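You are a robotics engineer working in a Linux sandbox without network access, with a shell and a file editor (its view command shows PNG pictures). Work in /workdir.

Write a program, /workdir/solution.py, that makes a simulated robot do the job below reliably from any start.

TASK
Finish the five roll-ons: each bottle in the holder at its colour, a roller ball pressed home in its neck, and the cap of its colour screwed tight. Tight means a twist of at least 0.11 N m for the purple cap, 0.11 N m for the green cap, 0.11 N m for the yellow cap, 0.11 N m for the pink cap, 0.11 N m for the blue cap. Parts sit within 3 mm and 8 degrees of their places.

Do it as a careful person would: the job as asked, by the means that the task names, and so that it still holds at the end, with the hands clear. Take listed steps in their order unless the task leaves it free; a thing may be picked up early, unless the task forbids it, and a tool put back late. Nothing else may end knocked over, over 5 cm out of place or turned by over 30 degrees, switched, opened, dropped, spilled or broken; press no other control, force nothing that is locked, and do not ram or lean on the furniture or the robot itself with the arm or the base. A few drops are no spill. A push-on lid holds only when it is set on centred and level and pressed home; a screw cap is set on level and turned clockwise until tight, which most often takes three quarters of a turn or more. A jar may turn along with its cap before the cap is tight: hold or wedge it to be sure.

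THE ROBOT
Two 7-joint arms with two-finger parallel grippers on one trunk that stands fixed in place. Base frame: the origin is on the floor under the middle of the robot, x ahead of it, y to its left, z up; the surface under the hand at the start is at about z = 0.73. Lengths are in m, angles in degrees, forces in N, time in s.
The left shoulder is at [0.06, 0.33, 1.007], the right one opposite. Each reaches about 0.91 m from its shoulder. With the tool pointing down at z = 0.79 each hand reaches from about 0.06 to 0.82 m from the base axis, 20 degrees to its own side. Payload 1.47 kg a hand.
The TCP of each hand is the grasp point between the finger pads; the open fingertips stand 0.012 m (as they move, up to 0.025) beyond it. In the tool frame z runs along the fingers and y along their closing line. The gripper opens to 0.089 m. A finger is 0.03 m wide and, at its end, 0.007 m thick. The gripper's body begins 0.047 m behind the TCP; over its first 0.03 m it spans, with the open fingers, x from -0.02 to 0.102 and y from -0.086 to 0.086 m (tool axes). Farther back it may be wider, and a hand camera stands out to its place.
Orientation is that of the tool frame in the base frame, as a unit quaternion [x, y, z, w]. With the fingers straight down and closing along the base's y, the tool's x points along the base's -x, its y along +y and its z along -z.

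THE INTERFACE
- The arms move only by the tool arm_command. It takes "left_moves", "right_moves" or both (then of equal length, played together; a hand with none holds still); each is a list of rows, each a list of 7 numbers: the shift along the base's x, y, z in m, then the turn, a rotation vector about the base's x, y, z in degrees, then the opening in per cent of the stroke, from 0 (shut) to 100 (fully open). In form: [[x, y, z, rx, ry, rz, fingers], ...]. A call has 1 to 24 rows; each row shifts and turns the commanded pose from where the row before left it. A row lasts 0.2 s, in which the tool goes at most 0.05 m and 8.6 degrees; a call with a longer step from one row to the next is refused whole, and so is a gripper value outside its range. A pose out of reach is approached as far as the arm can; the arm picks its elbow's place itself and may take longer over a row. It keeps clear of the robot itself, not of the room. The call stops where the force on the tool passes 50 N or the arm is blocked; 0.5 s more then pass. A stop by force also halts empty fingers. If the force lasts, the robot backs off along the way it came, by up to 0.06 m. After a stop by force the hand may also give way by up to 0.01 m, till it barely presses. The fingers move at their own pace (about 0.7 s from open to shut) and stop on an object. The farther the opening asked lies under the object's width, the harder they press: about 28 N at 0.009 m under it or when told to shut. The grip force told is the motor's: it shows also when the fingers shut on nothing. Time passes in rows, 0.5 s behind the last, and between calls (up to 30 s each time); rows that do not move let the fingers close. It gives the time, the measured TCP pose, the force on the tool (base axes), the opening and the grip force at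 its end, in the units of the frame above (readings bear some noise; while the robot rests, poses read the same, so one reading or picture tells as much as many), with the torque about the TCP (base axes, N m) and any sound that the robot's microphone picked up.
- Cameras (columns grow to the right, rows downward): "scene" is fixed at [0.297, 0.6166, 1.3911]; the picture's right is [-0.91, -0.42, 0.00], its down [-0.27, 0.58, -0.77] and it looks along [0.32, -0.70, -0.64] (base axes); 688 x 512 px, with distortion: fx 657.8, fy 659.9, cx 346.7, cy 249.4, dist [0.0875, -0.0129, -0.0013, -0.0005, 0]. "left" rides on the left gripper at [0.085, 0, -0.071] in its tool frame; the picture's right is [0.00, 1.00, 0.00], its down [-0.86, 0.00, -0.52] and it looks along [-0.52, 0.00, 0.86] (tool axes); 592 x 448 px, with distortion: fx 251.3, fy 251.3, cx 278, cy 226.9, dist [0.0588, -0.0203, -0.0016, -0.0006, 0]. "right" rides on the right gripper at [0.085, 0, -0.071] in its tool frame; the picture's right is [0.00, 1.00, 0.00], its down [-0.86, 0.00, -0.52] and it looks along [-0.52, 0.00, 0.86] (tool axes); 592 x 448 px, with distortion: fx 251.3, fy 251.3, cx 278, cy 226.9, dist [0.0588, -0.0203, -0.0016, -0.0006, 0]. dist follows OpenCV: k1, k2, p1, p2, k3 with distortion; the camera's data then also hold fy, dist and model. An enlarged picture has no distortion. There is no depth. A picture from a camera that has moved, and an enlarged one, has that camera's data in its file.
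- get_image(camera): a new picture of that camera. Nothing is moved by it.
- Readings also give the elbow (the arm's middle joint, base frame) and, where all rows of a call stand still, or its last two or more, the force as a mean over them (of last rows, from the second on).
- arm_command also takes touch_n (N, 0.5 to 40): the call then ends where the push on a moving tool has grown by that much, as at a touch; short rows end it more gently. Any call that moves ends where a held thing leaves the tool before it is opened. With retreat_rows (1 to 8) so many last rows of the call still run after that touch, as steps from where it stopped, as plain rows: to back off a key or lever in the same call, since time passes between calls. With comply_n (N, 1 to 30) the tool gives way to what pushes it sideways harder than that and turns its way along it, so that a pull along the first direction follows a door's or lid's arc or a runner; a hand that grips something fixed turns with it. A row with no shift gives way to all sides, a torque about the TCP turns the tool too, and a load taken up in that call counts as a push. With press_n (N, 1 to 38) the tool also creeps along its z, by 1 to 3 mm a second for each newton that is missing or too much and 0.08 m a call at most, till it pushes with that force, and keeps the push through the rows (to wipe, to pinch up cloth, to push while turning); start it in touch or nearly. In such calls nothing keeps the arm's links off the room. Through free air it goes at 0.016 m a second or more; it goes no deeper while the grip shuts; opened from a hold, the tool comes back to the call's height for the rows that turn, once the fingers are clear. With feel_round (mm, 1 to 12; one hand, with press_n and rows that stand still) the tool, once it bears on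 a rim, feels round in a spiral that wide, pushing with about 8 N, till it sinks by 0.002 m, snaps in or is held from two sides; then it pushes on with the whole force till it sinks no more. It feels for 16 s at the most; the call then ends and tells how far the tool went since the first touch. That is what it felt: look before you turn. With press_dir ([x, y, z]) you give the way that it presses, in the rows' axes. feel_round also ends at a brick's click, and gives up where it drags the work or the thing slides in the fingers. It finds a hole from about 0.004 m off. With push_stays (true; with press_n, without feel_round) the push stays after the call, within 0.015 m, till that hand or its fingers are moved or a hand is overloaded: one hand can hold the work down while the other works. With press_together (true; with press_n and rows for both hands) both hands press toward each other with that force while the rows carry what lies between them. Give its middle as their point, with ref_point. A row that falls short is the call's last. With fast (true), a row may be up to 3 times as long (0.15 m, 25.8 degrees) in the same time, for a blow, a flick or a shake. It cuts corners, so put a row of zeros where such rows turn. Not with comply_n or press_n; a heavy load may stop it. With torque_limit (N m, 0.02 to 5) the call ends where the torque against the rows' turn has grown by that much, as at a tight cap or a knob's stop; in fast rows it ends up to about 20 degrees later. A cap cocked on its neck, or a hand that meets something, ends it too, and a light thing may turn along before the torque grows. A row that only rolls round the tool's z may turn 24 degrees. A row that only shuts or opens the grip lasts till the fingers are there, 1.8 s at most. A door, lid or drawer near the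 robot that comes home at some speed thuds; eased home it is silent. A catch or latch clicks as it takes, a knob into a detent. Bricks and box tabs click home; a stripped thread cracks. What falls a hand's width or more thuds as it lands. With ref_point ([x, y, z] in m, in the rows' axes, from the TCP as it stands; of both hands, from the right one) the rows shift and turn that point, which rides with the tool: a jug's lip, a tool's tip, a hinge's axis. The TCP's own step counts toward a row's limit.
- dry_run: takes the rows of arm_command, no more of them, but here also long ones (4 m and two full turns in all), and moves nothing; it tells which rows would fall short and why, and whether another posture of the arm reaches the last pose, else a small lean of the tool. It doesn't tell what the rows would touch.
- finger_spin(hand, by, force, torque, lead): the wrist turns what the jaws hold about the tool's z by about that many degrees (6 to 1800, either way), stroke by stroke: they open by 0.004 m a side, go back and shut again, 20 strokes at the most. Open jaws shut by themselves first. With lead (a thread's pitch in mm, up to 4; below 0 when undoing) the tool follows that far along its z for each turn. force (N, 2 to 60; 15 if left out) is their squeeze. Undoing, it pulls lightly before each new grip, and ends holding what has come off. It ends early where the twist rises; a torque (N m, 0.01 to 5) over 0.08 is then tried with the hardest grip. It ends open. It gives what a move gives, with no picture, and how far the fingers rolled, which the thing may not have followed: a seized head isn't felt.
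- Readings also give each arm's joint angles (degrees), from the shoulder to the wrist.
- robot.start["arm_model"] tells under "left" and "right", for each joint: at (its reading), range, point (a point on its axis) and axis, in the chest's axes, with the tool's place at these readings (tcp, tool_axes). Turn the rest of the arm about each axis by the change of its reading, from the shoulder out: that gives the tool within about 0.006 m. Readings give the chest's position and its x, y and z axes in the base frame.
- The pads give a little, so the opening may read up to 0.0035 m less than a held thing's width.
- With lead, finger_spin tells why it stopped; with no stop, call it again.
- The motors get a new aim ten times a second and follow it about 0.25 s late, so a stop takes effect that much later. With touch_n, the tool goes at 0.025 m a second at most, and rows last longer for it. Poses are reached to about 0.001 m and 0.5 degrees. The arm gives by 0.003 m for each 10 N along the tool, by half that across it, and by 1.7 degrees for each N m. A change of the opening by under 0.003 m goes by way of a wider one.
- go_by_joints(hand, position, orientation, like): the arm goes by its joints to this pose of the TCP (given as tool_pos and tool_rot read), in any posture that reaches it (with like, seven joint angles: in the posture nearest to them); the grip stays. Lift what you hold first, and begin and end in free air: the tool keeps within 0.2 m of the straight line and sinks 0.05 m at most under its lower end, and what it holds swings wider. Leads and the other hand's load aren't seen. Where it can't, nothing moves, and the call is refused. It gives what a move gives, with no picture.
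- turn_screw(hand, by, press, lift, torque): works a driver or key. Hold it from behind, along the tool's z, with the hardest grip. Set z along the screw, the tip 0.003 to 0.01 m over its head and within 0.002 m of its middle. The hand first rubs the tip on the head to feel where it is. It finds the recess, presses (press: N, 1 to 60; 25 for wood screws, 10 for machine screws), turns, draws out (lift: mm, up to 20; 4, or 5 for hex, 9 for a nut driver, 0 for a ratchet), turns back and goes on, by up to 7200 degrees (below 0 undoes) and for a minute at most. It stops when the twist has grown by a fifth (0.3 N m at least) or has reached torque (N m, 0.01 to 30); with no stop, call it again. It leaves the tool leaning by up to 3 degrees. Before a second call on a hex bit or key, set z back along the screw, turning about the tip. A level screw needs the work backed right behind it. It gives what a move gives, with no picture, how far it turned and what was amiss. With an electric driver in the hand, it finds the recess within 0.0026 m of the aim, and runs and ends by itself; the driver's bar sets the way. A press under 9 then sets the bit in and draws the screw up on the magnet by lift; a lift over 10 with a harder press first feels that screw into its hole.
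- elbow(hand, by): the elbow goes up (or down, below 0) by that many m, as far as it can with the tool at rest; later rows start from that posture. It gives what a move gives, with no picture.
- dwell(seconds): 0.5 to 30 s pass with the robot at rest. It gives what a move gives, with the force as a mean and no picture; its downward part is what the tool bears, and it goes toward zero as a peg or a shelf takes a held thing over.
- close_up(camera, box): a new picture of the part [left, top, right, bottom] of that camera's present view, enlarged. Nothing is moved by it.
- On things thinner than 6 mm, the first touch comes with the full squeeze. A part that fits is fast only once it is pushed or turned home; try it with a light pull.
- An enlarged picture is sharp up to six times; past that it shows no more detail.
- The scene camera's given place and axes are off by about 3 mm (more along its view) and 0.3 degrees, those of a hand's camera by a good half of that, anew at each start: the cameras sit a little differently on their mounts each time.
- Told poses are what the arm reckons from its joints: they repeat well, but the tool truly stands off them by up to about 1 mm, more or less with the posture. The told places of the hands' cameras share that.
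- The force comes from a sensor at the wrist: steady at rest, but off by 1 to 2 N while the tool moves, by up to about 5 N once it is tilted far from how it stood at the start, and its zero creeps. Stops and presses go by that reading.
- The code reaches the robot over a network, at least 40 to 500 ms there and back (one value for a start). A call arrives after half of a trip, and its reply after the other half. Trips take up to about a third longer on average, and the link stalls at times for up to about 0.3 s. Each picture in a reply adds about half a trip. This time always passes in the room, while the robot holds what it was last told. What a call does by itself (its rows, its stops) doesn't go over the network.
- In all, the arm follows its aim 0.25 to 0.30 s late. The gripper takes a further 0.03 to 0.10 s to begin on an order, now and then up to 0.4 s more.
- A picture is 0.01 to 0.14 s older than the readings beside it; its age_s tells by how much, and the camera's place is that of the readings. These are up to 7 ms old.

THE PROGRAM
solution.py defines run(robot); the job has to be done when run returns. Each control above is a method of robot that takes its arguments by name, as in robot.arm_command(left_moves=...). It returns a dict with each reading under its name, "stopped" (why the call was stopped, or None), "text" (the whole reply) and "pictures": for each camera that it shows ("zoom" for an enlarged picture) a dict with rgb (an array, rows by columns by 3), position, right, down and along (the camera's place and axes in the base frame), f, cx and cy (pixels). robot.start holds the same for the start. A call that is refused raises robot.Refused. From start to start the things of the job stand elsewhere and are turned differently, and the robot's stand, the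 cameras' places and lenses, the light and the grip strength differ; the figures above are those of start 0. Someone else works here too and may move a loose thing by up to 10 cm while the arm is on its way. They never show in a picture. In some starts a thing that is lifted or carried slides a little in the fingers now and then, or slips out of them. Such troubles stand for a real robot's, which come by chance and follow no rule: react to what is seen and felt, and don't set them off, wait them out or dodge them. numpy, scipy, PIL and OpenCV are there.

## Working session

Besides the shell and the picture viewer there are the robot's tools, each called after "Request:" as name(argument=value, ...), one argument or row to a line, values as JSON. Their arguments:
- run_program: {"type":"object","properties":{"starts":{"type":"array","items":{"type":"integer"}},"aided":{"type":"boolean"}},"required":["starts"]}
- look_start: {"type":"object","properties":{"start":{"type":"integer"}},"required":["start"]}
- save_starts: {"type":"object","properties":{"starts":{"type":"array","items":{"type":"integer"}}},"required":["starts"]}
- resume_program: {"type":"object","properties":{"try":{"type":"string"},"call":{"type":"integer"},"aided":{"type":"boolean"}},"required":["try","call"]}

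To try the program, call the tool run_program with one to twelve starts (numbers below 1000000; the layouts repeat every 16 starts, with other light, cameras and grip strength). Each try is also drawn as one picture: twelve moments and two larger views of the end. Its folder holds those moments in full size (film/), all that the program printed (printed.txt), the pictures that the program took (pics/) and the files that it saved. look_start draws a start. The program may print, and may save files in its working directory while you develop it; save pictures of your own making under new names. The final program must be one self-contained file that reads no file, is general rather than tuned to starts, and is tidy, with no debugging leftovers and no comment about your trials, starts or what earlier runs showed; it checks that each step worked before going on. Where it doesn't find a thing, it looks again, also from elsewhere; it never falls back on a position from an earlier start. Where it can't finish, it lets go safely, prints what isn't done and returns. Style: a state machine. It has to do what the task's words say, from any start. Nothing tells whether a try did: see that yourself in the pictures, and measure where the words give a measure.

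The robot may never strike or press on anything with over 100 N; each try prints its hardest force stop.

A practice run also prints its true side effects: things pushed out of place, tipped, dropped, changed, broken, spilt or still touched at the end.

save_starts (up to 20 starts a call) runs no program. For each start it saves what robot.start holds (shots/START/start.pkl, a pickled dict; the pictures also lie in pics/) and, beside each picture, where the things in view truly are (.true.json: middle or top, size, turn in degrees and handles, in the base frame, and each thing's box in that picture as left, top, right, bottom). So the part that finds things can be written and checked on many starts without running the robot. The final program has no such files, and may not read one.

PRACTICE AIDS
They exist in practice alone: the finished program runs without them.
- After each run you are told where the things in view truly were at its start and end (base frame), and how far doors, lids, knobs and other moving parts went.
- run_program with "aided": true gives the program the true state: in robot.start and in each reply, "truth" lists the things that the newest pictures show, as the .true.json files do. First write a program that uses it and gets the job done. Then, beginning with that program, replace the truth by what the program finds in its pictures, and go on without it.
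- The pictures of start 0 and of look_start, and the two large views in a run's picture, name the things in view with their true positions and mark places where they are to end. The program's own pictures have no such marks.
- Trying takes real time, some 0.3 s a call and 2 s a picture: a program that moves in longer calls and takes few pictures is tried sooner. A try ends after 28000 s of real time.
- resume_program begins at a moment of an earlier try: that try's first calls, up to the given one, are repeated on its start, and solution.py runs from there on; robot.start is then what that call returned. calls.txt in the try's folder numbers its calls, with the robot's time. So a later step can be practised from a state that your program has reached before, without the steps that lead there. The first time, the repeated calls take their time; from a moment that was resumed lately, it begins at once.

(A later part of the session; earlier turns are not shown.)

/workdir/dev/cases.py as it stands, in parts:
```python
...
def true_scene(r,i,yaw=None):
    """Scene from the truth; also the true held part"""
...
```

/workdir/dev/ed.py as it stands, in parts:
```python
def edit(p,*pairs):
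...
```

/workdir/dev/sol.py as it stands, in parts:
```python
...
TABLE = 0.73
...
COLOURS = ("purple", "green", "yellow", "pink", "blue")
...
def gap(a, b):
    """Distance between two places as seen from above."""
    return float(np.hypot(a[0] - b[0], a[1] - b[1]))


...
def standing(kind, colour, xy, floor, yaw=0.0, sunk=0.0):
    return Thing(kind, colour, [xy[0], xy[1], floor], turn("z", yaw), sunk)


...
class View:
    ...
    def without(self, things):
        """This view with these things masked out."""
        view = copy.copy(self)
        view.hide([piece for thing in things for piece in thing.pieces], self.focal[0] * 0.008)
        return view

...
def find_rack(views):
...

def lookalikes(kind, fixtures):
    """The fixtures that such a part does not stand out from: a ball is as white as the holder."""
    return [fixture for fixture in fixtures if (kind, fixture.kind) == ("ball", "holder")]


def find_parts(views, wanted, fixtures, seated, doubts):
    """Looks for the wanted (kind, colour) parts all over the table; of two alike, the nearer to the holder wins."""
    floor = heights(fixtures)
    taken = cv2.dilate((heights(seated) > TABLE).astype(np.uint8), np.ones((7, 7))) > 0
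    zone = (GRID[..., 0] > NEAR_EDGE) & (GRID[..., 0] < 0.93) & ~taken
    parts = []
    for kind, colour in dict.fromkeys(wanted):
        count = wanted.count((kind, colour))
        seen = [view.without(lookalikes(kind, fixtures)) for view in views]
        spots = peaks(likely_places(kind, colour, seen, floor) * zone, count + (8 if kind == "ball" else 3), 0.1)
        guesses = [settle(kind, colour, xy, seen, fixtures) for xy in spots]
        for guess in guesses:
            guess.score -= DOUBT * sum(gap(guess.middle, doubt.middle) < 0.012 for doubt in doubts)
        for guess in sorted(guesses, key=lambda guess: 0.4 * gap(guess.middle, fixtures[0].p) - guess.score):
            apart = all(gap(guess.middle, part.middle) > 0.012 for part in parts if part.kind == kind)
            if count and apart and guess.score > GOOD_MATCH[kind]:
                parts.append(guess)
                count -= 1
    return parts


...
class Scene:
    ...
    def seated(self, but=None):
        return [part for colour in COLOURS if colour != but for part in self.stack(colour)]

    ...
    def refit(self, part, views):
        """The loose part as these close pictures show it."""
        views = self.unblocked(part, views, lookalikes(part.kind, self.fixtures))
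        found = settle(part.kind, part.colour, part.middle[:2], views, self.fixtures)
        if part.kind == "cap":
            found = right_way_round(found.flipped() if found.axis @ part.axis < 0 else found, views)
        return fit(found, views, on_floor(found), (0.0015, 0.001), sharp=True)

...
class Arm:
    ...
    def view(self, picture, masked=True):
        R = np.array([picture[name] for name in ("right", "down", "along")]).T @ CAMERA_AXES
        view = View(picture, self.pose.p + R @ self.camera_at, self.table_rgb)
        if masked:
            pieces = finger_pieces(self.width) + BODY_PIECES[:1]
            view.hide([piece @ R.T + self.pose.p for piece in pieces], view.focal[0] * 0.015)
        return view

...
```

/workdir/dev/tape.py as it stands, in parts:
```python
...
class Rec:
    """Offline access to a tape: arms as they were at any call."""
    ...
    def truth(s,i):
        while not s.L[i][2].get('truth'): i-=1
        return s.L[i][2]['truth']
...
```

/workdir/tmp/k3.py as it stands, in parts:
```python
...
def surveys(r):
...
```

```bash
cd /workdir && cat dev/s2*.py dev/s3*.py; cat tmp/k3.py; cat dev/tape.py dev/cases.py
```

```text
# ---------------------------------------------------------------------------- pictures

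# Hues as (log red/green, log blue/green), taken relative to the table's colour.
HUES = {"purple": (0.47, 1.0), "green": (-0.85, -0.6), "yellow": (0.07, -1.2),
        "pink": (0.43, 0.41), "blue": (-0.52, 0.88)}


class View:
    """A picture without distortion, with its camera's pose and maps of what each pixel shows."""

    def __init__(self, picture, origin, table_rgb):
        self.origin = origin
        self.axes = np.array([picture[name] for name in ("right", "down", "along")], float)
        self.focal = np.array([picture["f"], picture.get("fy", picture["f"])], float)
        self.centre = np.array([picture["cx"], picture["cy"]], float)
        self.rgb = np.asarray(picture["rgb"], np.float32)
        self.clear = np.ones(self.rgb.shape[:2], np.float32)  # 0 where the hand is in the way
        if "dist" in picture:
            matrix = np.eye(3)
            matrix[[0, 1], [0, 1]], matrix[:2, 2] = self.focal, self.centre
            self.rgb, self.clear = (cv2.undistort(image, matrix, np.array(picture["dist"], float))
                                    for image in (self.rgb, self.clear))
            self.clear = np.floor(self.clear + 1e-3)
        self.table_rgb = table_rgb
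        self.maps = {}

    def depth(self, points):
        return (points - self.origin) @ self.axes[2]

    def project(self, points):
        seen = (points - self.origin) @ self.axes.T
        return seen[..., :2] / np.maximum(seen[..., 2:], 0.005) * self.focal + self.centre

    def facing(self, point, direction):
        """The cosine between this direction and the way from the point to the camera."""
        return direction @ (self.origin - point) / np.linalg.norm(self.origin - point)

    def scale(self, point):
        """Pixels to the metre at that point."""
        return self.focal[0] / max(self.depth(point), 0.02)

    @staticmethod
    def read(image, pixels):
        flat = np.asarray(pixels, np.float32).reshape(-1, 2)
        rows = np.pad(flat, ((0, -len(flat) % 1024), (0, 0))).reshape(-1, 1024, 2)
        if not len(flat):
            return np.zeros(pixels.shape[:-1] + image.shape[2:], np.float32)
        values = cv2.remap(image, rows, None, cv2.INTER_LINEAR).reshape(-1, *image.shape[2:])
        return values[:len(flat)].reshape(pixels.shape[:-1] + image.shape[2:])

    def shows(self, point):
        return self.read(self.clear, self.project(np.asarray(point))) > 0.9

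    def cover(self, pieces, margin=0):
        """Mask of the pixels that these convex pieces cover."""
        mask = np.zeros(self.clear.shape, np.uint8)
        for piece in pieces:
            if self.depth(piece).max() > 0.01:
                corners = np.clip(self.project(piece), -8000, 8000).round().astype(np.int32)
                cv2.fillConvexPoly(mask, cv2.convexHull(corners), 1)
        if margin > 0:
            mask = cv2.distanceTransform(1 - mask, cv2.DIST_L2, 3) <= margin
        return mask > 0

    def hide(self, pieces, margin):
        self.clear = self.clear * ~self.cover(pieces, margin)

    def without(self, things):
        """This view with these things masked out."""
        view = copy.copy(self)
        view.hide([piece for thing in things for piece in thing.pieces], self.focal[0] * 0.008)
        return view

    @cached_property
    def tones(self):
        """Per pixel: log red/green, log blue/green and log brightness, relative to the table.

        The table's hue is taken from nearby, as sunlight and lamps tint it unevenly.
        """
        logs = np.log((cv2.GaussianBlur(self.rgb, (0, 0), 0.8) + 3) / (self.table_rgb + 3))
        logs = logs.astype(np.float32)
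        red, blue, light = logs[..., 0] - logs[..., 1], logs[..., 2] - logs[..., 1], logs.mean(2)
        bare = (self.bare_table(red, blue, light) * self.clear).astype(np.float32)
        small = cv2.resize(np.dstack([red * bare, blue * bare, bare]), None, fx=1 / 8, fy=1 / 8,
                           interpolation=cv2.INTER_AREA)
        small = cv2.GaussianBlur(small, (0, 0), self.focal[0] / 120)
        tint = cv2.resize(small[..., :2] / (small[..., 2:] + 0.02), red.shape[::-1])
        return red - tint[..., 0], blue - tint[..., 1], light

    @staticmethod
    def bare_table(red, blue, light):
        pale, warm = 0.83 * blue - 0.55 * red, 0.83 * red + 0.55 * blue
        return (ramp(pale, 0.10, 0.06) * ramp(pale, -0.17, -0.11) * ramp(abs(warm), 0.08, 0.045)
                * ramp(light, -1.4, -1.1))

    @cached_property
    def contrast(self):
        """The picture with its hues stressed, for finding edges to a part of a pixel."""
        red, green, blue = cv2.split(cv2.GaussianBlur(self.rgb / self.table_rgb, (0, 0), 1.0))
        return np.dstack([2 * (red - green), 2 * (blue - green), green]).astype(np.float32)

    def map(self, name):
        """How much each pixel looks like a colour, a kind of thing or the bare table, 0 to 1."""
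        if name not in self.maps:
            self.maps[name] = self.classify(name).astype(np.float32)
        return self.maps[name]

    def classify(self, name):
        red, blue, light = self.tones
        pale, warm = 0.83 * blue - 0.55 * red, 0.83 * red + 0.55 * blue
        if name in HUES:
            hue = np.array(HUES[name]) / np.dot(HUES[name], HUES[name])
            along, across = red * hue[0] + blue * hue[1], blue * hue[0] - red * hue[1]
            like = ramp(along, 0.3, 0.6) * ramp(abs(across) / np.maximum(along, 0.3), 0.36, 0.2)
            rosy = ramp(red - 0.68 * blue, -0.03, 0.03)
            return like * {"pink": rosy, "purple": 1 - rosy}.get(name, 1)
        if name == "pale":
            return np.clip(pale, -0.1, 0.1)
        if name == "colour":
            return np.max([self.map(colour) for colour in COLOURS], axis=0)
        if name == "white":
            return ramp(pale, 0.02, 0.12) * ramp(abs(warm), 0.14, 0.07) * ramp(light, -1.3, -0.9)
        if name == "ball":  # a cooler white than the sheen on the rack
            cool = ramp(warm, 0.045, 0.02) * ramp(warm, -0.14, -0.09)
            return cool * ramp(pale - warm / 2, 0.025, 0.08) * ramp(light, -1.1, -0.8)
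        if name == "table":
            return self.bare_table(red, blue, light)
        if name == "brown":
            return ramp(warm, 0.025, 0.08) * ramp(light, 0.3, 0.0) * (1 - self.map("colour"))
        if name == "black":
            return ramp(light - 3 * np.clip(pale, 0, 0.15), -0.75, -1.1)
        if name == "glass":
            return np.maximum(self.map("brown") * ramp(light, -0.4, -0.8), ramp(light, -1.1, -1.5))
        return np.maximum(self.map("glass"), self.map(name.split()[0]))  # "<colour> bottle"


def table_colour(views):
    """The colour of the table, which fills most of the survey pictures."""
    spots = box(np.linspace(0.32, 0.76, 23), np.linspace(-0.4, 0.4, 41), (TABLE,))
    return np.median(np.vstack([view.read(view.rgb, view.project(spots[view.shows(spots)]))
                                for view in views]), axis=0)


# ---------------------------------------------------------------------------- fitting shapes

def outline(pieces, thing, view, count):
    """Points on the outline of these pieces: in the base frame, and their normals in the picture."""
    hulls = []
    for piece in map(thing.world, pieces):
        pixels = view.project(piece)
        order = cv2.convexHull(pixels.astype(np.float32), returnPoints=False).ravel()
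        side = np.roll(pixels[order], -1, axis=0) - pixels[order]
        length = np.hypot(*side.T) + 1e-9
        hulls.append((piece[order], pixels[order], length, side[:, ::-1] * (1, -1) / length[:, None]))
    spacing = max(hull[2].sum() for hull in hulls) / count
    points, normals = [], []
    for hull in hulls:
        corners, _, length, normal = hull
        ends = np.cumsum(length)
        along = np.arange(min(spacing, ends[-1]) / 2, ends[-1], spacing)
        index = np.searchsorted(ends, along)
        share = ((along - ends[index]) / length[index] + 1)[:, None]
        spots = corners[index] * (1 - share) + np.roll(corners, -1, axis=0)[index] * share
        pixels, outside = view.project(spots), np.ones(len(spots), bool)
        for other in hulls:
            if other is not hull:
                outside &= (pixels @ other[3].T - (other[1] * other[3]).sum(1)).max(1) > 0
        points.append(spots[outside])
        normals.append(normal[index][outside])
    return np.vstack(points), np.vstack(normals)


def labels(bottle, view):
    """The bottle's labels that face the camera, in its own frame."""
    sides = [(box((WIDTH["bottle"] / 2,), *LABEL) @ R.T, R[:, 0]) for R in (turn("z", 90 * n) for n in range(4))]
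    return [label for label, normal in sides if view.facing(bottle.world(label.mean(0)), bottle.R @ normal) > 0.12]


def features(thing, view):
    """What outlines the thing shows in this view: (pieces, the map they stand out in, samples)."""
    if thing.kind == "holder":
        return [(SHAPES["holder"], "white", 100)] + [
            ([patch(index)], colour, 60) for index, colour in enumerate(thing.colour)]
    if thing.kind == "pads":
        return [(SHAPES["pads"][:2], "black", 150), (SHAPES["pads"][2:], "black", 150)]
    pieces = [np.maximum(piece, (-1, -1, thing.sunk)) for piece in SHAPES[thing.kind]]
    if thing.kind == "bottle":
        return [(pieces, thing.colour + " bottle", 80)] + [([label], thing.colour, 30) for label in labels(thing, view)]
    return [(pieces, {"ball": "ball", "rack": "brown"}.get(thing.kind, thing.colour), 70)]


def trace(thing, view, reach):
    """Yields each visible outline, with pixels along lines across it out to reach either side."""
    if view.depth(thing.middle) < 0.03:
        return
    for pieces, name, count in features(thing, view):
        points, normals = outline(pieces, thing, view, count)
        step = np.maximum(reach * view.focal[0] / np.maximum(view.depth(points), 0.03), 3) / 8
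        lines = (view.project(points)[:, None]
                 + normals[:, None] * (step[:, None] * np.arange(-10, 11))[..., None])
        seen = view.read(view.clear, lines[:, (6, 10, 14)]).min(1) > 0.9
        if thing.kind == "holder":  # its shaded sides do not stand out from the table
            seen &= thing.local(points)[:, 2] > HOLDER_SIZE[2] - 1e-4
        if thing.kind == "bottle" and view.facing(thing.middle, thing.axis) > 0.8:  # its foot mirrors the table
            seen &= thing.local(points)[:, 2] > LABEL[1][0] - 1e-4
        if seen.any():
            yield name, points[seen], normals[seen], step[seen], lines[seen]


def traces(sights, reach):
    return ((view, found) for thing, views in sights for view in views for found in trace(thing, view, reach))


def find_edges(view, name, lines, sharp):
    """Where along each line the edge lies, in steps from its middle, and how sure that is."""
    likeness, clear = view.read(view.map(name), lines), view.read(view.clear, lines)
    drop = (likeness[:, :-4] + likeness[:, 1:-3] - likeness[:, 3:-1] - likeness[:, 4:]) / 2
    drop = np.maximum(drop, 0) * np.minimum(clear[:, :-4], clear[:, 4:])
    sure, offsets = drop.max(1), np.arange(-8, 9)
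    if sharp:
        colours = view.read(view.contrast, lines)
        sure = ramp(likeness[:, :7].mean(1) - likeness[:, -7:].mean(1), 0.05, 0.5) * clear.min(1)
        drop = np.linalg.norm(colours[:, 3:-1] - colours[:, 1:-3], axis=2)
    peak = (drop * np.exp(-offsets ** 2 / 128)).argmax(1)
    top = np.take_along_axis(drop, peak[:, None], 1)
    crest = np.maximum(drop - 0.6 * top, 0) * (abs(np.arange(17) - peak[:, None]) <= 4)
    return (crest @ offsets) / (crest.sum(1) + 1e-9), sure


def slide(direction, spread):
    return np.r_[direction, 0, 0, 0] * spread


def pivot(axis, spread):
    return np.r_[0, 0, 0, axis] * np.radians(spread)


def fit_together(sights, freedoms, reaches, sharp=False):
    """Moves things as one body till their outlines lie on the edges in the pictures.

    Sights are pairs of a thing and its views; the first thing is given back, as it was moved.
    A freedom is a slide or a pivot, as long as the body may plausibly be off that way.
    """
    freedoms = np.array(freedoms)
    amounts = np.zeros(len(freedoms))
    for reach in reaches:
        centre, rows, misses, weights = sights[0][0].middle, [], [], []
        for view, (name, points, normals, step, lines) in traces(sights, reach):
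            offset, sure = find_edges(view, name, lines, sharp)
            moves = freedoms[:, None, :3] + np.cross(freedoms[:, None, 3:], points - centre)
            pixels = (view.project(points + 1e-3 * moves) - lines[:, 10]) * 1e3
            rows.append((pixels * normals).sum(2).T / step[:, None])
            misses.append(offset)
            weights.append(sure)
        if not rows:
            break
        rows, misses, weights = np.vstack(rows), np.concatenate(misses), np.concatenate(weights)
        change = np.zeros(len(freedoms))
        for tolerance in (8, 4, 2.5, 2):
            trusted = rows.T * (weights / (1 + ((misses - rows @ change) / tolerance) ** 2) ** 2 / 16)
            change = np.linalg.solve(trusted @ rows + np.eye(len(freedoms)), trusted @ misses - amounts)
        amounts += change
        twist = change @ freedoms
        spin = Rotation.from_rotvec(twist[3:]).as_matrix()
        sights = [(thing.at(centre + twist[:3] + spin @ (thing.p - centre), spin @ thing.R), views)
                  for thing, views in sights]
    thing = copy.copy(sights[0][0])
    thing.score = match(sights)
    return thing


def fit(thing, views, freedoms, reaches, sharp=False):
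    return fit_together([(thing, views)], freedoms, reaches, sharp)


def match(sights, reach=0.002):
    """How well the things' outlines agree with the pictures, 0 to 1. For the holder, colours alone count."""
    total = count = 0.0
    for view, (name, *_, lines) in traces(sights, reach):
        if name in COLOURS or sights[0][0].kind != "holder":
            likeness = view.read(view.map(name), lines[:, (3, 5, 15, 17)])
            total += (likeness[:, :2].mean(1) - likeness[:, 2:].mean(1)).sum()
            count += len(lines)
    return total / max(count, 40)


def best_fit(guesses):
    return max(guesses, key=lambda guess: guess.score)


def on_floor(thing):
    """The freedoms of a thing that rests on a level surface."""
    level = [slide((1, 0, 0), 0.02), slide((0, 1, 0), 0.02)]
    round_ = thing.kind in ("ball", "cap") and not thing.lying
    return level if round_ else level + [pivot(UP, 30)]


def camera_error(view, p, R):
    """How far the hand camera sits from its nominal place, told by the open fingers in a picture."""
    pads = Thing("pads", None, p, R)
    view.hide([pads.world(box((-0.015,), (-0.2, 0.2), (-0.06, -0.012)))], 0)
    freedoms = [slide(axis, 0.003) for axis in R.T]
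    guesses = [fit(pads.at(p + R @ (shift, 0, -shift)), [view], freedoms, (0.005, 0.003, 0.002, 0.0015))
               for shift in (-0.003, 0, 0.003)]
    pads = fit(best_fit(guesses), [view], freedoms, (0.001, 0.001), sharp=True)
    return (p - pads.p) @ R, pads.score
"""cache of ball cases: surveys and close looks with truth"""
import sys,time; sys.path.insert(0,'/workdir/dev')
from cases import *
import sol
def surveys(r):
    out=[]; start=None
    for l in r.log:
        m=re.match(r'\[ *(\d+) +[\d.]+\] SURVEY',l)
        if m: start=int(m[1])
        m=re.match(r'\[ *(\d+) +[\d.]+\] +holder \[([^\]]*)\] yaw (\S+)',l)
        if m and start is not None:
            I=[i for i in range(start+1,int(m[1])+1) if r.L[i][0]=='get_image' and r.L[i+1][0]!='close_up' or i==int(m[1])]
            out.append((I,np.array(m[2].split(),float),float(m[3]))); start=None
    return out
VAR={'old':lambda p,w,l:ramp(p,.02,.10)*ramp(abs(w),.06,.03)*ramp(l,-1.3,-.9),
 'A':lambda p,w,l:ramp(p,.02,.10)*ramp(w,.06,.03)*ramp(w,-.14,-.09)*ramp(l,-1.3,-.9),
 'B':lambda p,w,l:ramp(p,.02,.07)*ramp(w,.045,.02)*ramp(w,-.14,-.09)*ramp(l,-1.3,-.9),
 'C':lambda p,w,l:ramp(p-.5*w,.025,.08)*ramp(w,.045,.02)*ramp(w,-.14,-.09)*ramp(l,-1.1,-.8)}
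def setvar(n,V):
    for v in V:
        red,blue,light=v.tones; v.maps['ball']=VAR[n](.83*blue-.55*red,.83*red+.55*blue,light).astype(np.float32)
if __name__=='__main__':
  RUNS=[x.split('/')[-1] for x in sorted(glob.glob('/workdir/runs/01[14678]_*'))+['/019_start50','/019_start52']][int(sys.argv[1])::2]; out=[]
  for run in RUNS:
    r=Rec(run); E=events(r); S=surveys(r); racks=[]; aided=bool(r.L[0][2].get('truth'))
    for k,(I,hp,hy) in enumerate(S):
        if k>2 and aided: racks.append((I[-1],None)); continue
        V=[r.view(i) for i in I]; holder=standing('holder',list(COLOURS),hp,TABLE,hy); rack=find_rack(V); racks.append((I[-1],[t for t in (holder,rack) if t]))
        if aided:
            T=[]
            for i in I:
                for t in r.truth(i):
                    if t['name']=='roller ball' and t['centre'][2]<0.8 and all(gap(t['centre'],u['centre'])>.005 for u in T): T.append(t)
            sc,_=true_scene(r,I[-1],hy); seated=sc.seated()
        elif run=='019_start50' and k in(0,1,2,3,8,9,10):
            T=[dict(centre=[.67,-.102,.75],tilt=0)]+([dict(centre=[.721,-.072,.738],tilt=97)] if k in(1,2,3) else [dict(centre=c,tilt=0) for c in([.649,.131,.743],[.67,-.018,.75],[.611,-.02,.743],[.744,-.157,.743])] if k==0 else [])
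            seated=[standing('bottle',c,pocket(holder,c),.742,hy) for c in COLOURS]*(k>0)
        else: continue
        if not T: continue
        res={}
        for n in VAR:
            setvar(n,V); F=find_parts(V,[('ball',None)]*len(T),racks[-1][1],seated,[])
            res[n]=[]
            for t in T:
                f=min(F,key=lambda f:gap(f.middle,t['centre']),default=None)
                res[n].append((gap(f.middle,t['centre']),f.score,f.lying!=(45<t['tilt']<135)) if f and gap(f.middle,t['centre'])<.012 else (1,0,0))
        out.append(('survey',run,I[-1],res))
    for e in E:
        if e[2]!='ball' or e[0]!='refit': continue
        i=e[1]; fx=[f for j,f in racks if j<=i][-1]
        if fx is None: continue
        V=[r.view(i-1),r.view(i)]
        if aided:
            sc,_=true_scene(r,i,fx[0].yaw); t=min([t for t in r.truth(i) if t['name']=='roller ball'],key=lambda t:gap(t['centre'],e[4]),default=None)
            if t and gap(t['centre'],e[4])>.02: t=None
        else:
            sc=Scene(); t=None if e[4][1]>.3 else dict(centre=[.67,-.102,.75],tilt=0) if gap(e[4],(.67,-.102))<.01 else dict(centre=e[4],tilt=e[6])
        sc.holder,sc.rack=fx[0],(fx+[None])[1]; res={}
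        for n in VAR:
            setvar(n,V); f=sc.refit(standing('ball',None,e[4],e[4][2]-.013),V)
            res[n]=[(gap(f.middle,t['centre']),f.score,f.lying!=(45<t['tilt']<135))] if t else [(1,f.score*shiny_top(f,V[1]),0)]
        out.append(('close' if t else 'decoy',run,i,res))
    pickle.dump(out,open(f'tmp/k3_{sys.argv[1]}.pkl','wb'))
import pickle,sys,numpy as np,cv2,glob,re
sys.path.insert(0,'/workdir'); sys.path.insert(0,'/workdir/dev')
from sol import *
from data import bgr,classes,draw,showmap,mont
np.set_printoptions(precision=4,suppress=True,linewidth=200)
def tape(run):
    L=[]
    with open(f'/workdir/runs/{run}/tape.pkl','rb') as f:
        while True:
            try: L.append(pickle.load(f))
            except (EOFError,pickle.UnpicklingError): break
    return L
def dec(o):
    o=dict(o)
    if o.get('pictures'): o['pictures']={k:{**v,'rgb':cv2.imdecode(v['rgb'],1)} for k,v in o['pictures'].items()}
    return o
class Rec:
    """Offline access to a tape: arms as they were at any call."""
    Refused=ValueError
    def __init__(s,run):
        s.L=tape(run); s.start=dec(s.L[0][2]); s.arms={h:Arm(s,h) for h in HANDS}; s.run=run
        s.log=open(f'/workdir/runs/{run}/dev.txt').read().split('\n')
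        for h in HANDS:
            pics=[i for i,(n,k,o) in enumerate(s.L) if n=='get_image' and k['camera']==h][:5]
            zoom=[i for i,(n,k,o) in enumerate(s.L) if n=='close_up' and k['camera']==h][0]
            a=s.arms[h]; a.table_rgb=table_colour([s.view(i) for i in pics[1:]])
            v=s.view(zoom,False); e,sc=camera_error(v,a.pose.p,v.axes.T@CAMERA_AXES); a.camera_at=CAMERA_AT+e
    def arm(s,i,h=None):
        h=h or s.L[i][1]['camera']; a=s.arms[h]
        while h+'_tool_pos' not in s.L[i][2]: i-=1
        a.read(s.L[i][2]); return a
    def view(s,i,masked=True):
        n,k,o=s.L[i]; a=s.arm(i); return a.view(dec(o)['pictures']['zoom' if n=='close_up' else a.hand],masked)
    def truth(s,i):
        while not s.L[i][2].get('truth'): i-=1
        return s.L[i][2]['truth']
    def true(s,i,name,near=None):
        T=[t for t in s.truth(i) if t['name']==name]
        return T[0] if near is None else min(T,key=lambda t:np.linalg.norm(np.array(t['centre'])-near))
    def calls(s,a,b):
        for i in range(a,b+1):
            n,k,o=s.L[i]; h=k.get('hand') or k.get('camera') or ('left' if 'left_moves' in k else 'right')
            rows=np.array(k.get(h+'_moves',[[0]*7]))
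            print(i,n,h[0],len(rows),rows.sum(0)[:6].round(3),round(rows[-1][6]),{a:b for a,b in k.items() if 'moves' not in a and a not in('hand','camera')},o.get(h+'_tool_pos',''),o.get(h+'_joint angles',''),o.get(h+'_grip_width',''),(o.get('stopped') or '')[:70],[l[:260] for l in o['text'].split('\n') if not l.startswith(('t:','left_','right_','chest','stopped')) and l] if n in('arm_command','dry_run','finger_spin') else '')
def events(r):
    """(type, call, kind, colour, logged middle, yaw, tilt)"""
    out=[]
    for l in r.log:
        m=re.match(r'\[ *(\d+) +[\d.]+\] +(refit|held|seated) (\w+) (\w+) \[([^\]]*)\] yaw (\S+) tilt (\S+)',l)
        if m: out.append((m[2],int(m[1]),m[4],None if m[4]=='ball' else m[3],np.array(m[5].split(),float),float(m[6]),float(m[7])))
    return out
def grasps(r):
    """for each pick: approach call, grip call, held calls"""
    E=events(r); out=[]
    for k,e in enumerate(E):
        if e[0]=='refit':
            H=[]
            for f in E[k+1:]:
                if f[0]=='refit': break
                if f[0]=='held': H.append(f[1])
            if H:
                h=r.L[e[1]][1]['camera']
                g=[i for i in range(e[1],H[0]) if r.L[i][0]=='arm_command' and h+'_moves' in r.L[i][1] and r.L[i][1][h+'_moves'][0][6]==0][0]
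                out.append((e,h,g,H))
    return out
if __name__=='__main__':
    Rec(sys.argv[1]).calls(int(sys.argv[2]),int(sys.argv[3]))
"""Close looks from tapes, with the true state."""
from tape import *
def cases(run):
    r=Rec(run); state=None; out=[]
    for l in r.log:
        m=re.match(r'\[ *(\d+) +[\d.]+\] ([A-Z_]+) (\w+) (\w+)$',l)
        if m: state=(m[2],m[3])
        m=re.match(r'\[ *(\d+) +[\d.]+\] +holder \[([^\]]*)\] yaw (\S+)',l)
        if m and state[0] in('ALIGN','CHECK'): out.append((int(m[1]),*state))
    return r,out
def true_scene(r,i,yaw=None):
    """Scene from the truth; also the true held part"""
    T=r.truth(i); sc=Scene(); h=[t for t in r.L[0][2]['truth'] if t['name']=='bottle holder'][0]
    h=([t for t in T if t['name']=='bottle holder'] or [h])[0]
    sc.holder=standing('holder',list(COLOURS),h['centre'],TABLE,h['yaw'] if yaw is None else yaw)
    a=r.arm(i); held=[]; seen={}
    for j in range(i+1):
        for t in r.L[j][2].get('truth') or []:
            if t['name'].split()[-1] in('bottle','cap'): seen[t['name']]=t
    balls=[t for t in T if t['name']=='roller ball']
    for t in list(seen.values())+balls:
        c,k=t['name'].split(); c=None if k=='ball' else c; p=np.array(t['centre'])
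        th=standing(k,c,p,p[2]-LENGTH[k]/2,t['yaw'])
        if np.linalg.norm(p-a.pose.p)<0.04 and abs(a.width-WIDTH[k])<.004: held.append(th); continue
        for col in COLOURS:
            if gap(p,pocket(sc.holder,col))<0.004 and abs(p[2]-sc.seat(k,col).middle[2])<0.008:
                sc.filled[col]=max(sc.filled[col],KINDS.index(k)+1); break
        else: sc.loose.append(th)
    return sc,held
```

```bash
cd /workdir && cat tmp/g4.py; cat tmp/two.sh; cat dev/build.sh; cat dev/devlog.py; cat dev/t_slip.py
```

```text
import sys,time; sys.path.insert(0,'/workdir/dev'); sys.path.insert(0,'/workdir/tmp')
from cases import *
ims=[]
for a in sys.argv[1:]:
    run,i=a.split(':'); r=Rec(run); i=int(i)
    ims.append(np.vstack([bgr(r.view(i-1)),bgr(r.view(i)),classes(r.view(i))]))
im=np.hstack(ims); cv2.imwrite('tmp/a.png',cv2.resize(im,None,fx=min(1,1800/im.shape[1]),fy=min(1,1800/im.shape[1]),interpolation=cv2.INTER_AREA))
#!/bin/bash
python3 $1 0 > tmp/o1.txt 2>&1 & python3 $1 1 > tmp/o2.txt 2>&1; wait; cat tmp/o1.txt tmp/o2.txt
#!/bin/bash
cd /workdir/dev && cat s[0-9]_*.py > sol.py
if [ "$1" = dev ]; then cat sol.py devlog.py > ../solution.py; fi
if [ "$1" = final ]; then cp sol.py ../solution.py; fi


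# ======================================================================= development only
import pickle, time, traceback, builtins
np.set_printoptions(precision=4, suppress=True, linewidth=200)
_D = dict(truth=None, t=0.0, n=0, log=None)


def LOG(*a):
    print(f"[{_D['n']:4d} {_D['t']:6.1f}]", *a, file=_D['log'], flush=True)


class Tape:
    def __init__(s, robot):
        s.r, s.start, s.Refused = robot, robot.start, robot.Refused
        s.f = open('tape.pkl', 'wb')
        s.dump('start', {}, robot.start)

    def dump(s, name, kw, o):
        d = dict(o)
        if d.get('pictures'):
            d['pictures'] = {k: {**v, 'rgb': cv2.imencode('.png', np.asarray(v['rgb']))[1]} for k, v in d['pictures'].items()}
        pickle.dump((name, kw, d), s.f); s.f.flush()
        if o.get('truth'): _D['truth'] = o['truth']
        _D['t'] = o.get('t', _D['t'])

    def __getattr__(s, name):
        def call(**kw):
            o = getattr(s.r, name)(**kw)
            _D['n'] += 1
            s.dump(name, kw, o)
            extra = [l for l in o['text'].split('\n') if l.startswith(('heard', 'fingers', 'strokes'))]
            if name in ('elbow', 'go_by_joints'): LOG('    ', name, o[kw['hand'] + '_joint angles'])
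            if o.get('stopped') or extra or 'touch_n' in kw:
                h = kw.get('hand') or ('left' if 'left_moves' in kw else 'right')
                LOG('   ', name, kw.get('touch_n', ''), (o.get('stopped') or '')[:90], extra, o.get(h + '_tool_pos'), o.get(h + '_force'), o.get(h + '_grip_width'))
            return o
        return call


def VS(th):
    s = f"{th} {th.middle} yaw {th.yaw:.0f} tilt {np.degrees(np.arccos(np.clip(th.axis[2], -1, 1))):.1f} score {th.score:.2f}" if th.kind != 'holder' else f"holder {th.p} yaw {th.yaw:.1f} score {th.score:.2f}"
    if _D['truth']:
        name = 'bottle holder' if th.kind == 'holder' else str(th)
        c = th.middle + (UP * 0.016 if th.kind == 'holder' else 0)
        T = [t for t in _D['truth'] if t['name'] == name]
        if T:
            t = min(T, key=lambda t: np.linalg.norm(np.array(t['centre']) - c))
            s += f" | err {np.round((c - t['centre']) * 1000, 1)} true yaw {t['yaw']:.0f} tilt {t['tilt']}"
    return s


def _wrap(cls, name, after):
    f = getattr(cls, name)
    def g(self, *a, **k):
        r = f(self, *a, **k)
        after(self, r, *a)
        return r
    g.__name__ = name
    setattr(cls, name, g)


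def _state(name):
    f = getattr(Job, name)
    def g(self):
        if name != 'choose': LOG(name.upper(), self.colour, self.arm.hand)
        try:
            r = f(self)
        except Exception as e:
            LOG('  !!', type(e).__name__, e)
            raise
        if name == 'choose' and r == self.approach:
            p = self.plan
            LOG(f"PLAN {p.part} {p.hand} cost {p.cost:.1f} grip {p.grip.p} {p.grip.yaw:.0f}/{p.grip.tilt:.0f} open {p.opening} -> {p.colour} {p.release.p} {p.release.yaw:.0f}/{p.release.tilt:.0f}")
        return r
    g.__name__ = name
    setattr(Job, name, g)


for _n in 'survey choose approach grasp carry align seat set_down check press screw retake inspect recover finish'.split():
    _state(_n)
_wrap(Scene, 'survey', lambda s, r, *a: [LOG('    ', VS(t)) for t in [s.holder] + s.loose])
_wrap(Scene, 'refit', lambda s, r, *a: LOG('    refit', VS(r)))
_wrap(Scene, 'refit_holder', lambda s, r, *a: LOG('    ', VS(s.holder)))
_wrap(Scene, 'refit_seated', lambda s, r, *a: LOG('    seated', VS(r), 'off', np.round((r.p - s.seat(a[0], a[1]).p) * 1000, 1)))
_wrap(Arm, 'refit_held', lambda s, r, *a: LOG('    held', VS(s.load[0]), 'in hand', np.round(s.held.middle * 1000, 1), 'w', s.width))
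_wrap(Scene, 'count', lambda s, r, c, v: LOG('    count', r, [round(float(likeness(s.seat(k, c), s.unblocked(s.seat(k, c), v))), 2) for k in KINDS]))
_wrap(Arm, 'calibrate', lambda s, r: LOG('    camera', s.hand, s.calibrated, np.round((s.camera_at - CAMERA_AT) * 1000, 1)))
_let_go = Job.let_go
def _lg(self):
    LOG('    let go', np.round((self.arm.pose.p - self.plan.release.p) * 1000, 1), 'w', self.arm.width)
    _let_go(self)
Job.let_go = _lg


def run(robot):
    _D['log'] = open('dev.txt', 'w')
    t0 = time.process_time()
    try:
        Job(Tape(robot)).run()
    except Exception:
        traceback.print_exc(); LOG(traceback.format_exc())
    LOG('END cpu', round(time.process_time() - t0))


_RNG = {}
_carry = Job.carry
def _chaos(self):
    rng = _RNG.setdefault('r', np.random.default_rng(int(abs(self.robot.start['left_tool_pos'][0]) * 1e4 + abs(self.robot.start['right_tool_pos'][1]) * 1e7)))
    arm = self.arm; kind = arm.held.kind
    if self.plan.colour and rng.random() < {'bottle': 0.45, 'ball': 0.25, 'cap': 0.15}[kind] and _RNG.get(kind, 0) < {'bottle': 3, 'ball': 2, 'cap': 1}[kind]:
        _RNG[kind] = _RNG.get(kind, 0) + 1
        LOG('CHAOS drop', arm.held, arm.pose.p)
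        arm.opening = WIDTH[kind] + 0.008
        arm.play([arm.row(np.r_[rng.normal(0, 0.005, 2), 0])] * 2); arm.grip(0)
        self.mind_load()
    return _carry(self)
_chaos.__name__ = 'carry'
Job.carry = _chaos
```

```bash
cd /workdir/dev && cp sol.py ../tmp/sol_before_ghost.py && cat > /tmp/e.py <<'EOF'
from ed import edit
edit('s4_find.py',
 ('''def lookalikes(kind, fixtures):
    """The fixtures that such a part does not stand out from: a ball is as white as the holder."""
    return [fixture for fixture in fixtures if (kind, fixture.kind) == ("ball", "holder")]
''','''def lookalikes(kind, things):
    """The things that such a part does not stand out from: a ball is as white as the holder and the balls in it."""
    return [thing for thing in things if kind == "ball" and thing.kind in ("holder", "ball")]
'''),
 ('view.without(lookalikes(kind, fixtures)) for','view.without(lookalikes(kind, fixtures + seated)) for'))
edit('s6_scene.py',('lookalikes(part.kind, self.fixtures))','lookalikes(part.kind, self.fixtures + self.seated()))'))
EOF
PYTHONPATH=. python3 /tmp/e.py && ./build.sh && cd .. && cat > tmp/m1.py <<'EOF'
import sys,time; sys.path.insert(0,'/workdir/dev'); sys.path.insert(0,'/workdir/tmp')
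from cases import *
from k3 import surveys
import sol
RUNS=[x.split('/')[-1] for x in sorted(glob.glob('/workdir/runs/02[12]_*'))][int(sys.argv[1])::2]
for run in RUNS:
    r=Rec(run); S=surveys(r); n=0
    for k,(I,hp,hy) in enumerate(S):
        sc,_=true_scene(r,I[-1],hy)
        nb=sum(sc.filled[c]>=2 for c in COLOURS)
        if nb in(0,5): continue
        n+=1
        if n>(8 if run.endswith('86') else 3): break
        V=[r.view(i) for i in I]; holder=standing('holder',list(COLOURS),hp,TABLE,hy); rack=find_rack(V)
        T=[]
        for i in I:
            for t in r.truth(i):
                if t['name']=='roller ball' and t['centre'][2]<0.8 and all(gap(t['centre'],u['centre'])>.005 for u in T): T.append(t)
        F=find_parts(V,[('ball',None)]*(5-nb),[t for t in(holder,rack) if t],sc.seated(),[])
        print(run,I[-1],'seated',nb,'true',len(T),[(round(min([gap(f.middle,t['centre']) for t in T] or [1])*1000),round(f.score,2)) for f in F],flush=True)
EOF
time tmp/two.sh tmp/m1.py
```

```text
021_start64 298 seated 2 true 3 [(1, np.float32(0.92)), (1, np.float32(0.88)), (1, np.float32(0.84))]
021_start64 395 seated 3 true 2 [(1, np.float32(0.89)), (2, np.float32(0.83))]
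021_start64 421 seated 3 true 2 [(2, np.float32(0.81)), (1, np.float32(0.83))]
021_start73 894 seated 4 true 1 [(2, np.float32(0.76))]
021_start73 1040 seated 4 true 1 [(1, np.float32(0.75))]
021_start75 290 seated 4 true 1 [(1, np.float32(0.95))]
022_start80 337 seated 2 true 3 [(1, np.float32(0.91)), (1, np.float32(0.91)), (1, np.float32(0.87))]
022_start80 364 seated 2 true 3 [(0, np.float32(0.94)), (1, np.float32(0.92)), (0, np.float32(0.87))]
022_start80 397 seated 2 true 3 [(1, np.float32(0.92)), (1, np.float32(0.88)), (0, np.float32(0.85))]
022_start83 386 seated 2 true 3 [(2, np.float32(0.93)), (2, np.float32(0.86)), (3, np.float32(0.85))]
022_start83 420 seated 2 true 3 [(2, np.float32(0.84)), (3, np.float32(0.81)), (0, np.float32(0.73))]
022_start83 514 seated 4 true 1 [(1, np.float32(0.71))]
022_start86 515 seated 2 true 3 [(1, np.float32(0.9)), (1, np.float32(0.85)), (1, np.float32(0.85))]
022_start86 566 seated 3 true 2 [(0, np.float32(0.91)), (1, np.float32(0.94))]
022_start86 589 seated 3 true 2 [(1, np.float32(0.9)), (1, np.float32(0.86))]
022_start86 612 seated 3 true 2 [(1, np.float32(0.86)), (1, np.float32(0.86))]
022_start86 636 seated 3 true 2 [(1, np.float32(0.89)), (1, np.float32(0.86))]
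022_start86 666 seated 3 true 2 [(1, np.float32(0.86)), (0, np.float32(0.88))]
022_start86 693 seated 3 true 2 [(1, np.float32(0.83)), (1, np.float32(0.85))]
022_start86 719 seated 3 true 2 [(1, np.float32(0.9)), (1, np.float32(0.87))]
022_start92 433 seated 2 true 3 [(2, np.float32(0.97)), (2, np.float32(0.95)), (1, np.float32(0.95))]
021_start65 366 seated 2 true 2 [(1, np.float32(0.95)), (2, np.float32(0.85)), (294, np.float32(0.68))]
021_start65 434 seated 2 true 2 [(2, np.float32(0.92)), (2, np.float32(0.86)), (402, np.float32(0.65))]
021_start65 482 seated 3 true 1 [(4, np.float32(0.88)), (395, np.float32(0.62))]
021_start70 328 seated 1 true 4 [(0, np.float32(0.94)), (1, np.float32(0.91)), (1, np.float32(0.92)), (0, np.float32(0.82))]
021_start70 431 seated 4 true 1 [(2, np.float32(0.92))]
021_start74 336 seated 1 true 4 [(1, np.float32(0.94)), (2, np.float32(0.89)), (1, np.float32(0.95)), (0, np.float32(0.93))]
021_start79 212 seated 1 true 4 [(2, np.float32(0.94)), (1, np.float32(0.88)), (1, np.float32(0.84)), (3, np.float32(0.75))]
021_start79 302 seated 4 true 1 [(3, np.float32(0.81))]
021_start79 325 seated 4 true 1 [(4, np.float32(0.76))]
022_start93 583 seated 3 true 2 [(1, np.float32(0.9)), (2, np.float32(0.81))]
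real	1m2.373s
user	1m31.544s
sys	0m2.772s
```

```bash
cd /workdir && sed -n '520,$p' runs/022_start86/dev.txt | grep -v " cap \[\|holder \[" | cut -c1-200 | head -90; tail -30 runs/022_start86/printed.txt | cut -c1-300
```

```text
[ 727 1393.0]     refit roller ball [ 0.8363 -0.014   0.7384] yaw -67 tilt 97.0 score 0.94 | err [ 0.3 -0.   0.4] true yaw -109 tilt 97
[ 727 1393.0] GRASP green right
[ 729 1400.3]     arm_command 5  [] [0.8338, -0.0166, 0.7606] [0.6, -0.3, -0.3] 0.0437
[ 731 1404.6] CARRY green right
[ 733 1409.3]      elbow [57.4, 8.1, -51.4, 134.0, -53.3, 25.8, 95.4]
[ 733 1409.3] SET_DOWN green right
[ 736 1410.4]     held roller ball [ 0.5746 -0.3218  0.8598] yaw -120 tilt 96.9 score 0.94 | err [ 0.6  0.2 -0.2] true yaw 113 tilt 86 in hand [-10.7   0.   19.7] w 0.0269
[ 738 1417.2]     arm_command 5  [] [0.5734, -0.3202, 0.7681] [0.1, -0.2, -0.1] 0.0269
[ 739 1420.4]     arm_command 3 stopped in row 13 (right hand): the force on the tool changed by as much as was asked; the [] [0.5731, -0.3198, 0.7607] [0.5, -0.2, 0.2] 0.0269
[ 739 1420.4]     let go [0.1 0.1 0.7] w 0.0269
[ 741 1423.9] PLAN roller ball right cost 16.4 grip [ 0.5662 -0.3374  0.7571] 60/59 open 0.03 -> None [ 0.4508 -0.32    0.7586] 0/-38
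[ 741 1423.9] APPROACH green right
[ 742 1426.2]      elbow [56.9, 8.8, -51.2, 134.1, -53.4, 25.1, 95.7]
[ 747 1433.5]     refit roller ball [ 0.5729 -0.3224  0.7384] yaw -125 tilt 97.0 score 0.87 | err [-0.1  0.6  0.4] true yaw 177 tilt 97
[ 747 1433.5] GRASP green right
[ 749 1440.8]     arm_command 5  [] [0.5626, -0.3373, 0.7565] [0.5, 0.1, -0.3] 0.0304
[ 751 1444.7] CARRY green right
[ 752 1445.7]      elbow [0.1, 13.0, -21.0, 131.3, 83.6, 61.2, -137.2]
[ 754 1451.3]      elbow [25.9, 24.9, -28.6, 103.1, 8.9, 93.3, -6.8]
[ 754 1451.3] SET_DOWN green right
[ 757 1452.4]     held roller ball [ 0.4309 -0.3191  0.8652] yaw -180 tilt 0.3 score 0.87 | err [ 0.9 -0.1  0.2] true yaw 11 tilt 2 in hand [-6.1 -0.  24.8] w 0.0148
[ 759 1459.2]     arm_command 5  [] [0.4507, -0.3209, 0.7652] [0.3, 0.2, 0.1] 0.0148
[ 760 1462.0]     arm_command 3 stopped in row 11 (right hand): the force on the tool changed by as much as was asked; the [] [0.4509, -0.3205, 0.7594] [0.3, 0.1, 0.4] 0.0148
[ 760 1462.0]     let go [ 0.1 -0.5  0.8] w 0.0148
[ 762 1465.8] PLAN roller ball right cost 0.0 grip [ 0.4309 -0.3205  0.7669] 0/0 open 0.03 -> green [ 0.5344 -0.0269  0.8419] 30/0
[ 762 1465.8] APPROACH green right
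[ 763 1468.0]      elbow [23.9, 24.8, -26.5, 102.9, 8.3, 93.3, -6.5]
[ 765 1471.7]      elbow [27.7, -12.6, -26.0, 145.0, -7.6, 46.5, 7.3]
[ 768 1472.8]     refit roller ball [ 0.4296 -0.3204  0.743 ] yaw 0 tilt 0.0 score 0.92 | err [0.6 0.6 0. ] true yaw 11 tilt 0
[ 768 1472.8] GRASP green right
[ 770 1479.8]     arm_command 5  [] [0.4298, -0.321, 0.7676] [0.1, 0.0, 0.1] 0.0296
[ 772 1483.5] CARRY green right
[ 773 1484.4]      elbow [29.5, -14.7, -27.8, 144.3, -9.0, 49.1, 8.3]
[ 774 1487.7] ALIGN green right
[ 777 1488.7]     held roller ball [ 0.5352 -0.0267  0.8646] yaw 30 tilt 0.4 score 0.92 | err [0.2 0.3 1.6] true yaw 41 tilt 0 in hand [-0.2  0.  24.6] w 0.0148
[ 777 1488.7]     seated green bottle [ 0.5351 -0.0267  0.7781] yaw 60 tilt 0.0 score 0.76 | err [0.1 0.3 0.1] true yaw 60 tilt 0 off [-0.   0.1 -0. ]
[ 777 1488.7] SEAT green right
[ 779 1493.1]     arm_command 5  [] [0.5348, -0.0259, 0.8573] [0.2, -0.3, 0.0] 0.0148
[ 780 1496.9]     arm_command 20 stopped in row 16 (right hand): the force on the tool changed by as much as was asked; the ['heard: snap'] [0.5365, -0.026, 0.8445] [-0.4, 0.0, 0.7] 0.0148
[ 780 1496.9]     let go [1.3 0.6 1.8] w 0.0148
[ 782 1499.6] CHECK green right
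[ 786 1502.3]     count 2 [0.72, 0.88, 0.0]
[ 786 1502.3]     seated roller ball [ 0.5353 -0.0272  0.8185] yaw 60 tilt 0.0 score 0.52 | err [0.3 0.8 0.5] true yaw 41 tilt 1 off [ 0.3 -0.3  0.3]
[ 786 1502.3]   !! Trouble there is no way to take the roller ball
[ 786 1502.3] RECOVER pink right
[ 786 1502.3] SURVEY pink right
[ 791 1512.6]      elbow [31.4, 8.6, -26.2, 109.8, 2.5, 40.7, 4.6]
[ 793 1513.7]      elbow [31.4, 8.6, -26.2, 109.8, 2.5, 40.7, 4.6]
[ 795 1517.5]      elbow [47.2, 23.1, -22.1, 90.0, -2.1, 48.9, 29.3]
[ 797 1518.6]      elbow [47.2, 23.1, -22.1, 90.0, -2.1, 48.9, 29.3]
[ 801 1527.2]      elbow [-10.5, -43.4, -12.2, 146.9, -8.8, 76.0, -17.4]
[ 809 1539.4]      roller ball [0.5028 0.0194 0.7704] yaw 96 tilt 97.0 score 0.84 | err [-32.2  47.4 -47.6] true yaw 41 tilt 1
[ 809 1539.4] PLAN roller ball left cost 16.6 grip [0.501  0.0374 0.7891] 276/59 open 0.03 -> None [0.4608 0.314  0.7586] 0/-38
[ 809 1539.4] APPROACH pink left
[ 811 1552.7]      elbow [-19.8, 17.3, 39.5, 130.0, 81.5, 42.7, -135.4]
[ 814 1553.7]     refit roller ball [0.5004 0.0166 0.743 ] yaw 0 tilt 0.0 score 0.00 | err [-34.6  44.6 -75. ] true yaw 41 tilt 1
[ 814 1553.7]   !! Trouble the roller ball is not where it was
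[ 814 1553.7] RECOVER pink left
[ 814 1553.7] SURVEY pink left
[ 815 1555.2]      elbow [-19.8, 17.3, 39.5, 130.0, 81.5, 42.7, -135.4]
[ 833 1586.5]      roller ball [0.5994 0.1695 0.7704] yaw 93 tilt 97.0 score 0.76 | err [-21.6  45.5 -47.6] true yaw 74 tilt 1
[ 833 1586.5] PLAN roller ball left cost 16.3 grip [0.5985 0.1875 0.7891] 273/59 open 0.03 -> None [0.4581 0.2386 0.7586] 345/-38
[ 833 1586.5] APPROACH pink right
[ 835 1598.0]      elbow [-6.0, -44.1, -15.8, 146.8, -11.1, 76.6, -15.0]
[ 839 1604.8]     refit roller ball [0.5994 0.1695 0.775 ] yaw 0 tilt 0.0 score 0.00 | err [-21.6  45.5 -43. ] true yaw 74 tilt 1
[ 839 1604.8]   !! Trouble the roller ball is not where it was
[ 839 1604.8] RECOVER pink left
[ 839 1604.8] SURVEY pink left
[ 850 1625.3]      elbow [-13.2, -43.2, -10.3, 147.0, -7.1, 75.8, -19.3]
[ 858 1637.1]      roller ball [0.506  0.0004 0.7704] yaw 98 tilt 97.0 score 0.99 | err [-29.   28.4 -47.6] true yaw 41 tilt 1
[ 858 1637.1] PLAN roller ball left cost 20.3 grip [0.5034 0.0182 0.7891] 278/59 open 0.03 -> None [0.5288 0.28   0.7586] 0/-38
[ 858 1637.1] APPROACH pink right
[ 860 1648.3]      elbow [-8.6, -43.6, -13.8, 146.7, -9.6, 76.4, -16.4]
[ 863 1655.8]      elbow [-13.6, 17.4, 36.8, 129.0, 86.8, 39.5, -135.8]
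[ 866 1656.8]     refit roller ball [0.506  0.0004 0.775 ] yaw 0 tilt 0.0 score 0.00 | err [-29.   28.4 -43. ] true yaw 41 tilt 1
[ 866 1656.8]   !! Trouble the roller ball is not where it was
[ 866 1656.8] RECOVER pink left
[ 866 1656.8] SURVEY pink left
[ 867 1658.1]      elbow [-13.6, 17.4, 36.8, 129.0, 86.8, 39.5, -135.8]
[ 878 1678.7]      elbow [-3.5, -44.5, -17.4, 146.6, -12.6, 77.2, -13.4]
[ 886 1691.0]      roller ball [0.5034 0.0196 0.7704] yaw 98 tilt 97.0 score 0.69 | err [-31.6  47.6 -47.6] true yaw 41 tilt 1
[ 886 1691.0] PLAN roller ball left cost 16.6 grip [0.501  0.0375 0.7891] 278/59 open 0.03 -> None [0.4608 0.31   0.7586] 0/-38
[ 886 1691.0] APPROACH pink right
[ 892 1710.4]     refit roller ball [0.5021 0.0165 0.743 ] yaw 0 tilt 0.0 score -0.00 | err [-32.9  44.5 -75. ] true yaw 41 tilt 1
[ 892 1710.4]   !! Trouble the roller ball is not where it was
[ 892 1710.4] RECOVER pink left
[ 892 1710.4] SURVEY pink left
[ 903 1731.5]      elbow [-13.1, -43.1, -10.1, 147.0, -7.4, 75.8, -18.7]
[ 911 1743.5]      roller ball [ 0.7299 -0.0364  0.7384] yaw 72 tilt 97.0 score 0.66 | err [-1.1 -0.4  0.4] true yaw 158 tilt 97
[ 911 1743.5] PLAN roller ball right cost 31.3 grip [ 0.7253 -0.0345  0.7591] 360/12 open 0.044 -> None [0.433  0.1744 0.7591] 18/12
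carry: the yellow bottle is no longer in the fingers
grasp: the left arm was stopped on its way: stopped in row 9 (left hand): the held thing left the tool; the commanded pose is now the measured one
carry: the pink bottle is no longer in the fingers
carry: the green bottle is no longer in the fingers
grasp: the right arm was stopped on its way: stopped in row 8 (right hand): the held thing left the tool; the commanded pose is now the measured one
carry: the roller ball is no longer in the fingers
approach: the roller ball is not where it was
approach: the roller ball is not where it was
approach: the roller ball is not where it was
approach: the roller ball is not where it was
carry: the roller ball is no longer in the fingers
approach: the roller ball is not where it was
approach: the roller ball is not where it was
choose: there is no way to take the roller ball
approach: the roller ball is not where it was
approach: the roller ball is not where it was
approach: the roller ball is not where it was
approach: the roller ball is not where it was
choose: there is no way to take the roller ball
approach: the roller ball is not where it was
approach: the roller ball is not where it was
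approach: the roller ball is not where it was
Not done: the pink roll-on (no ball, no cap).
4 of 5 roll-ons are finished.
```

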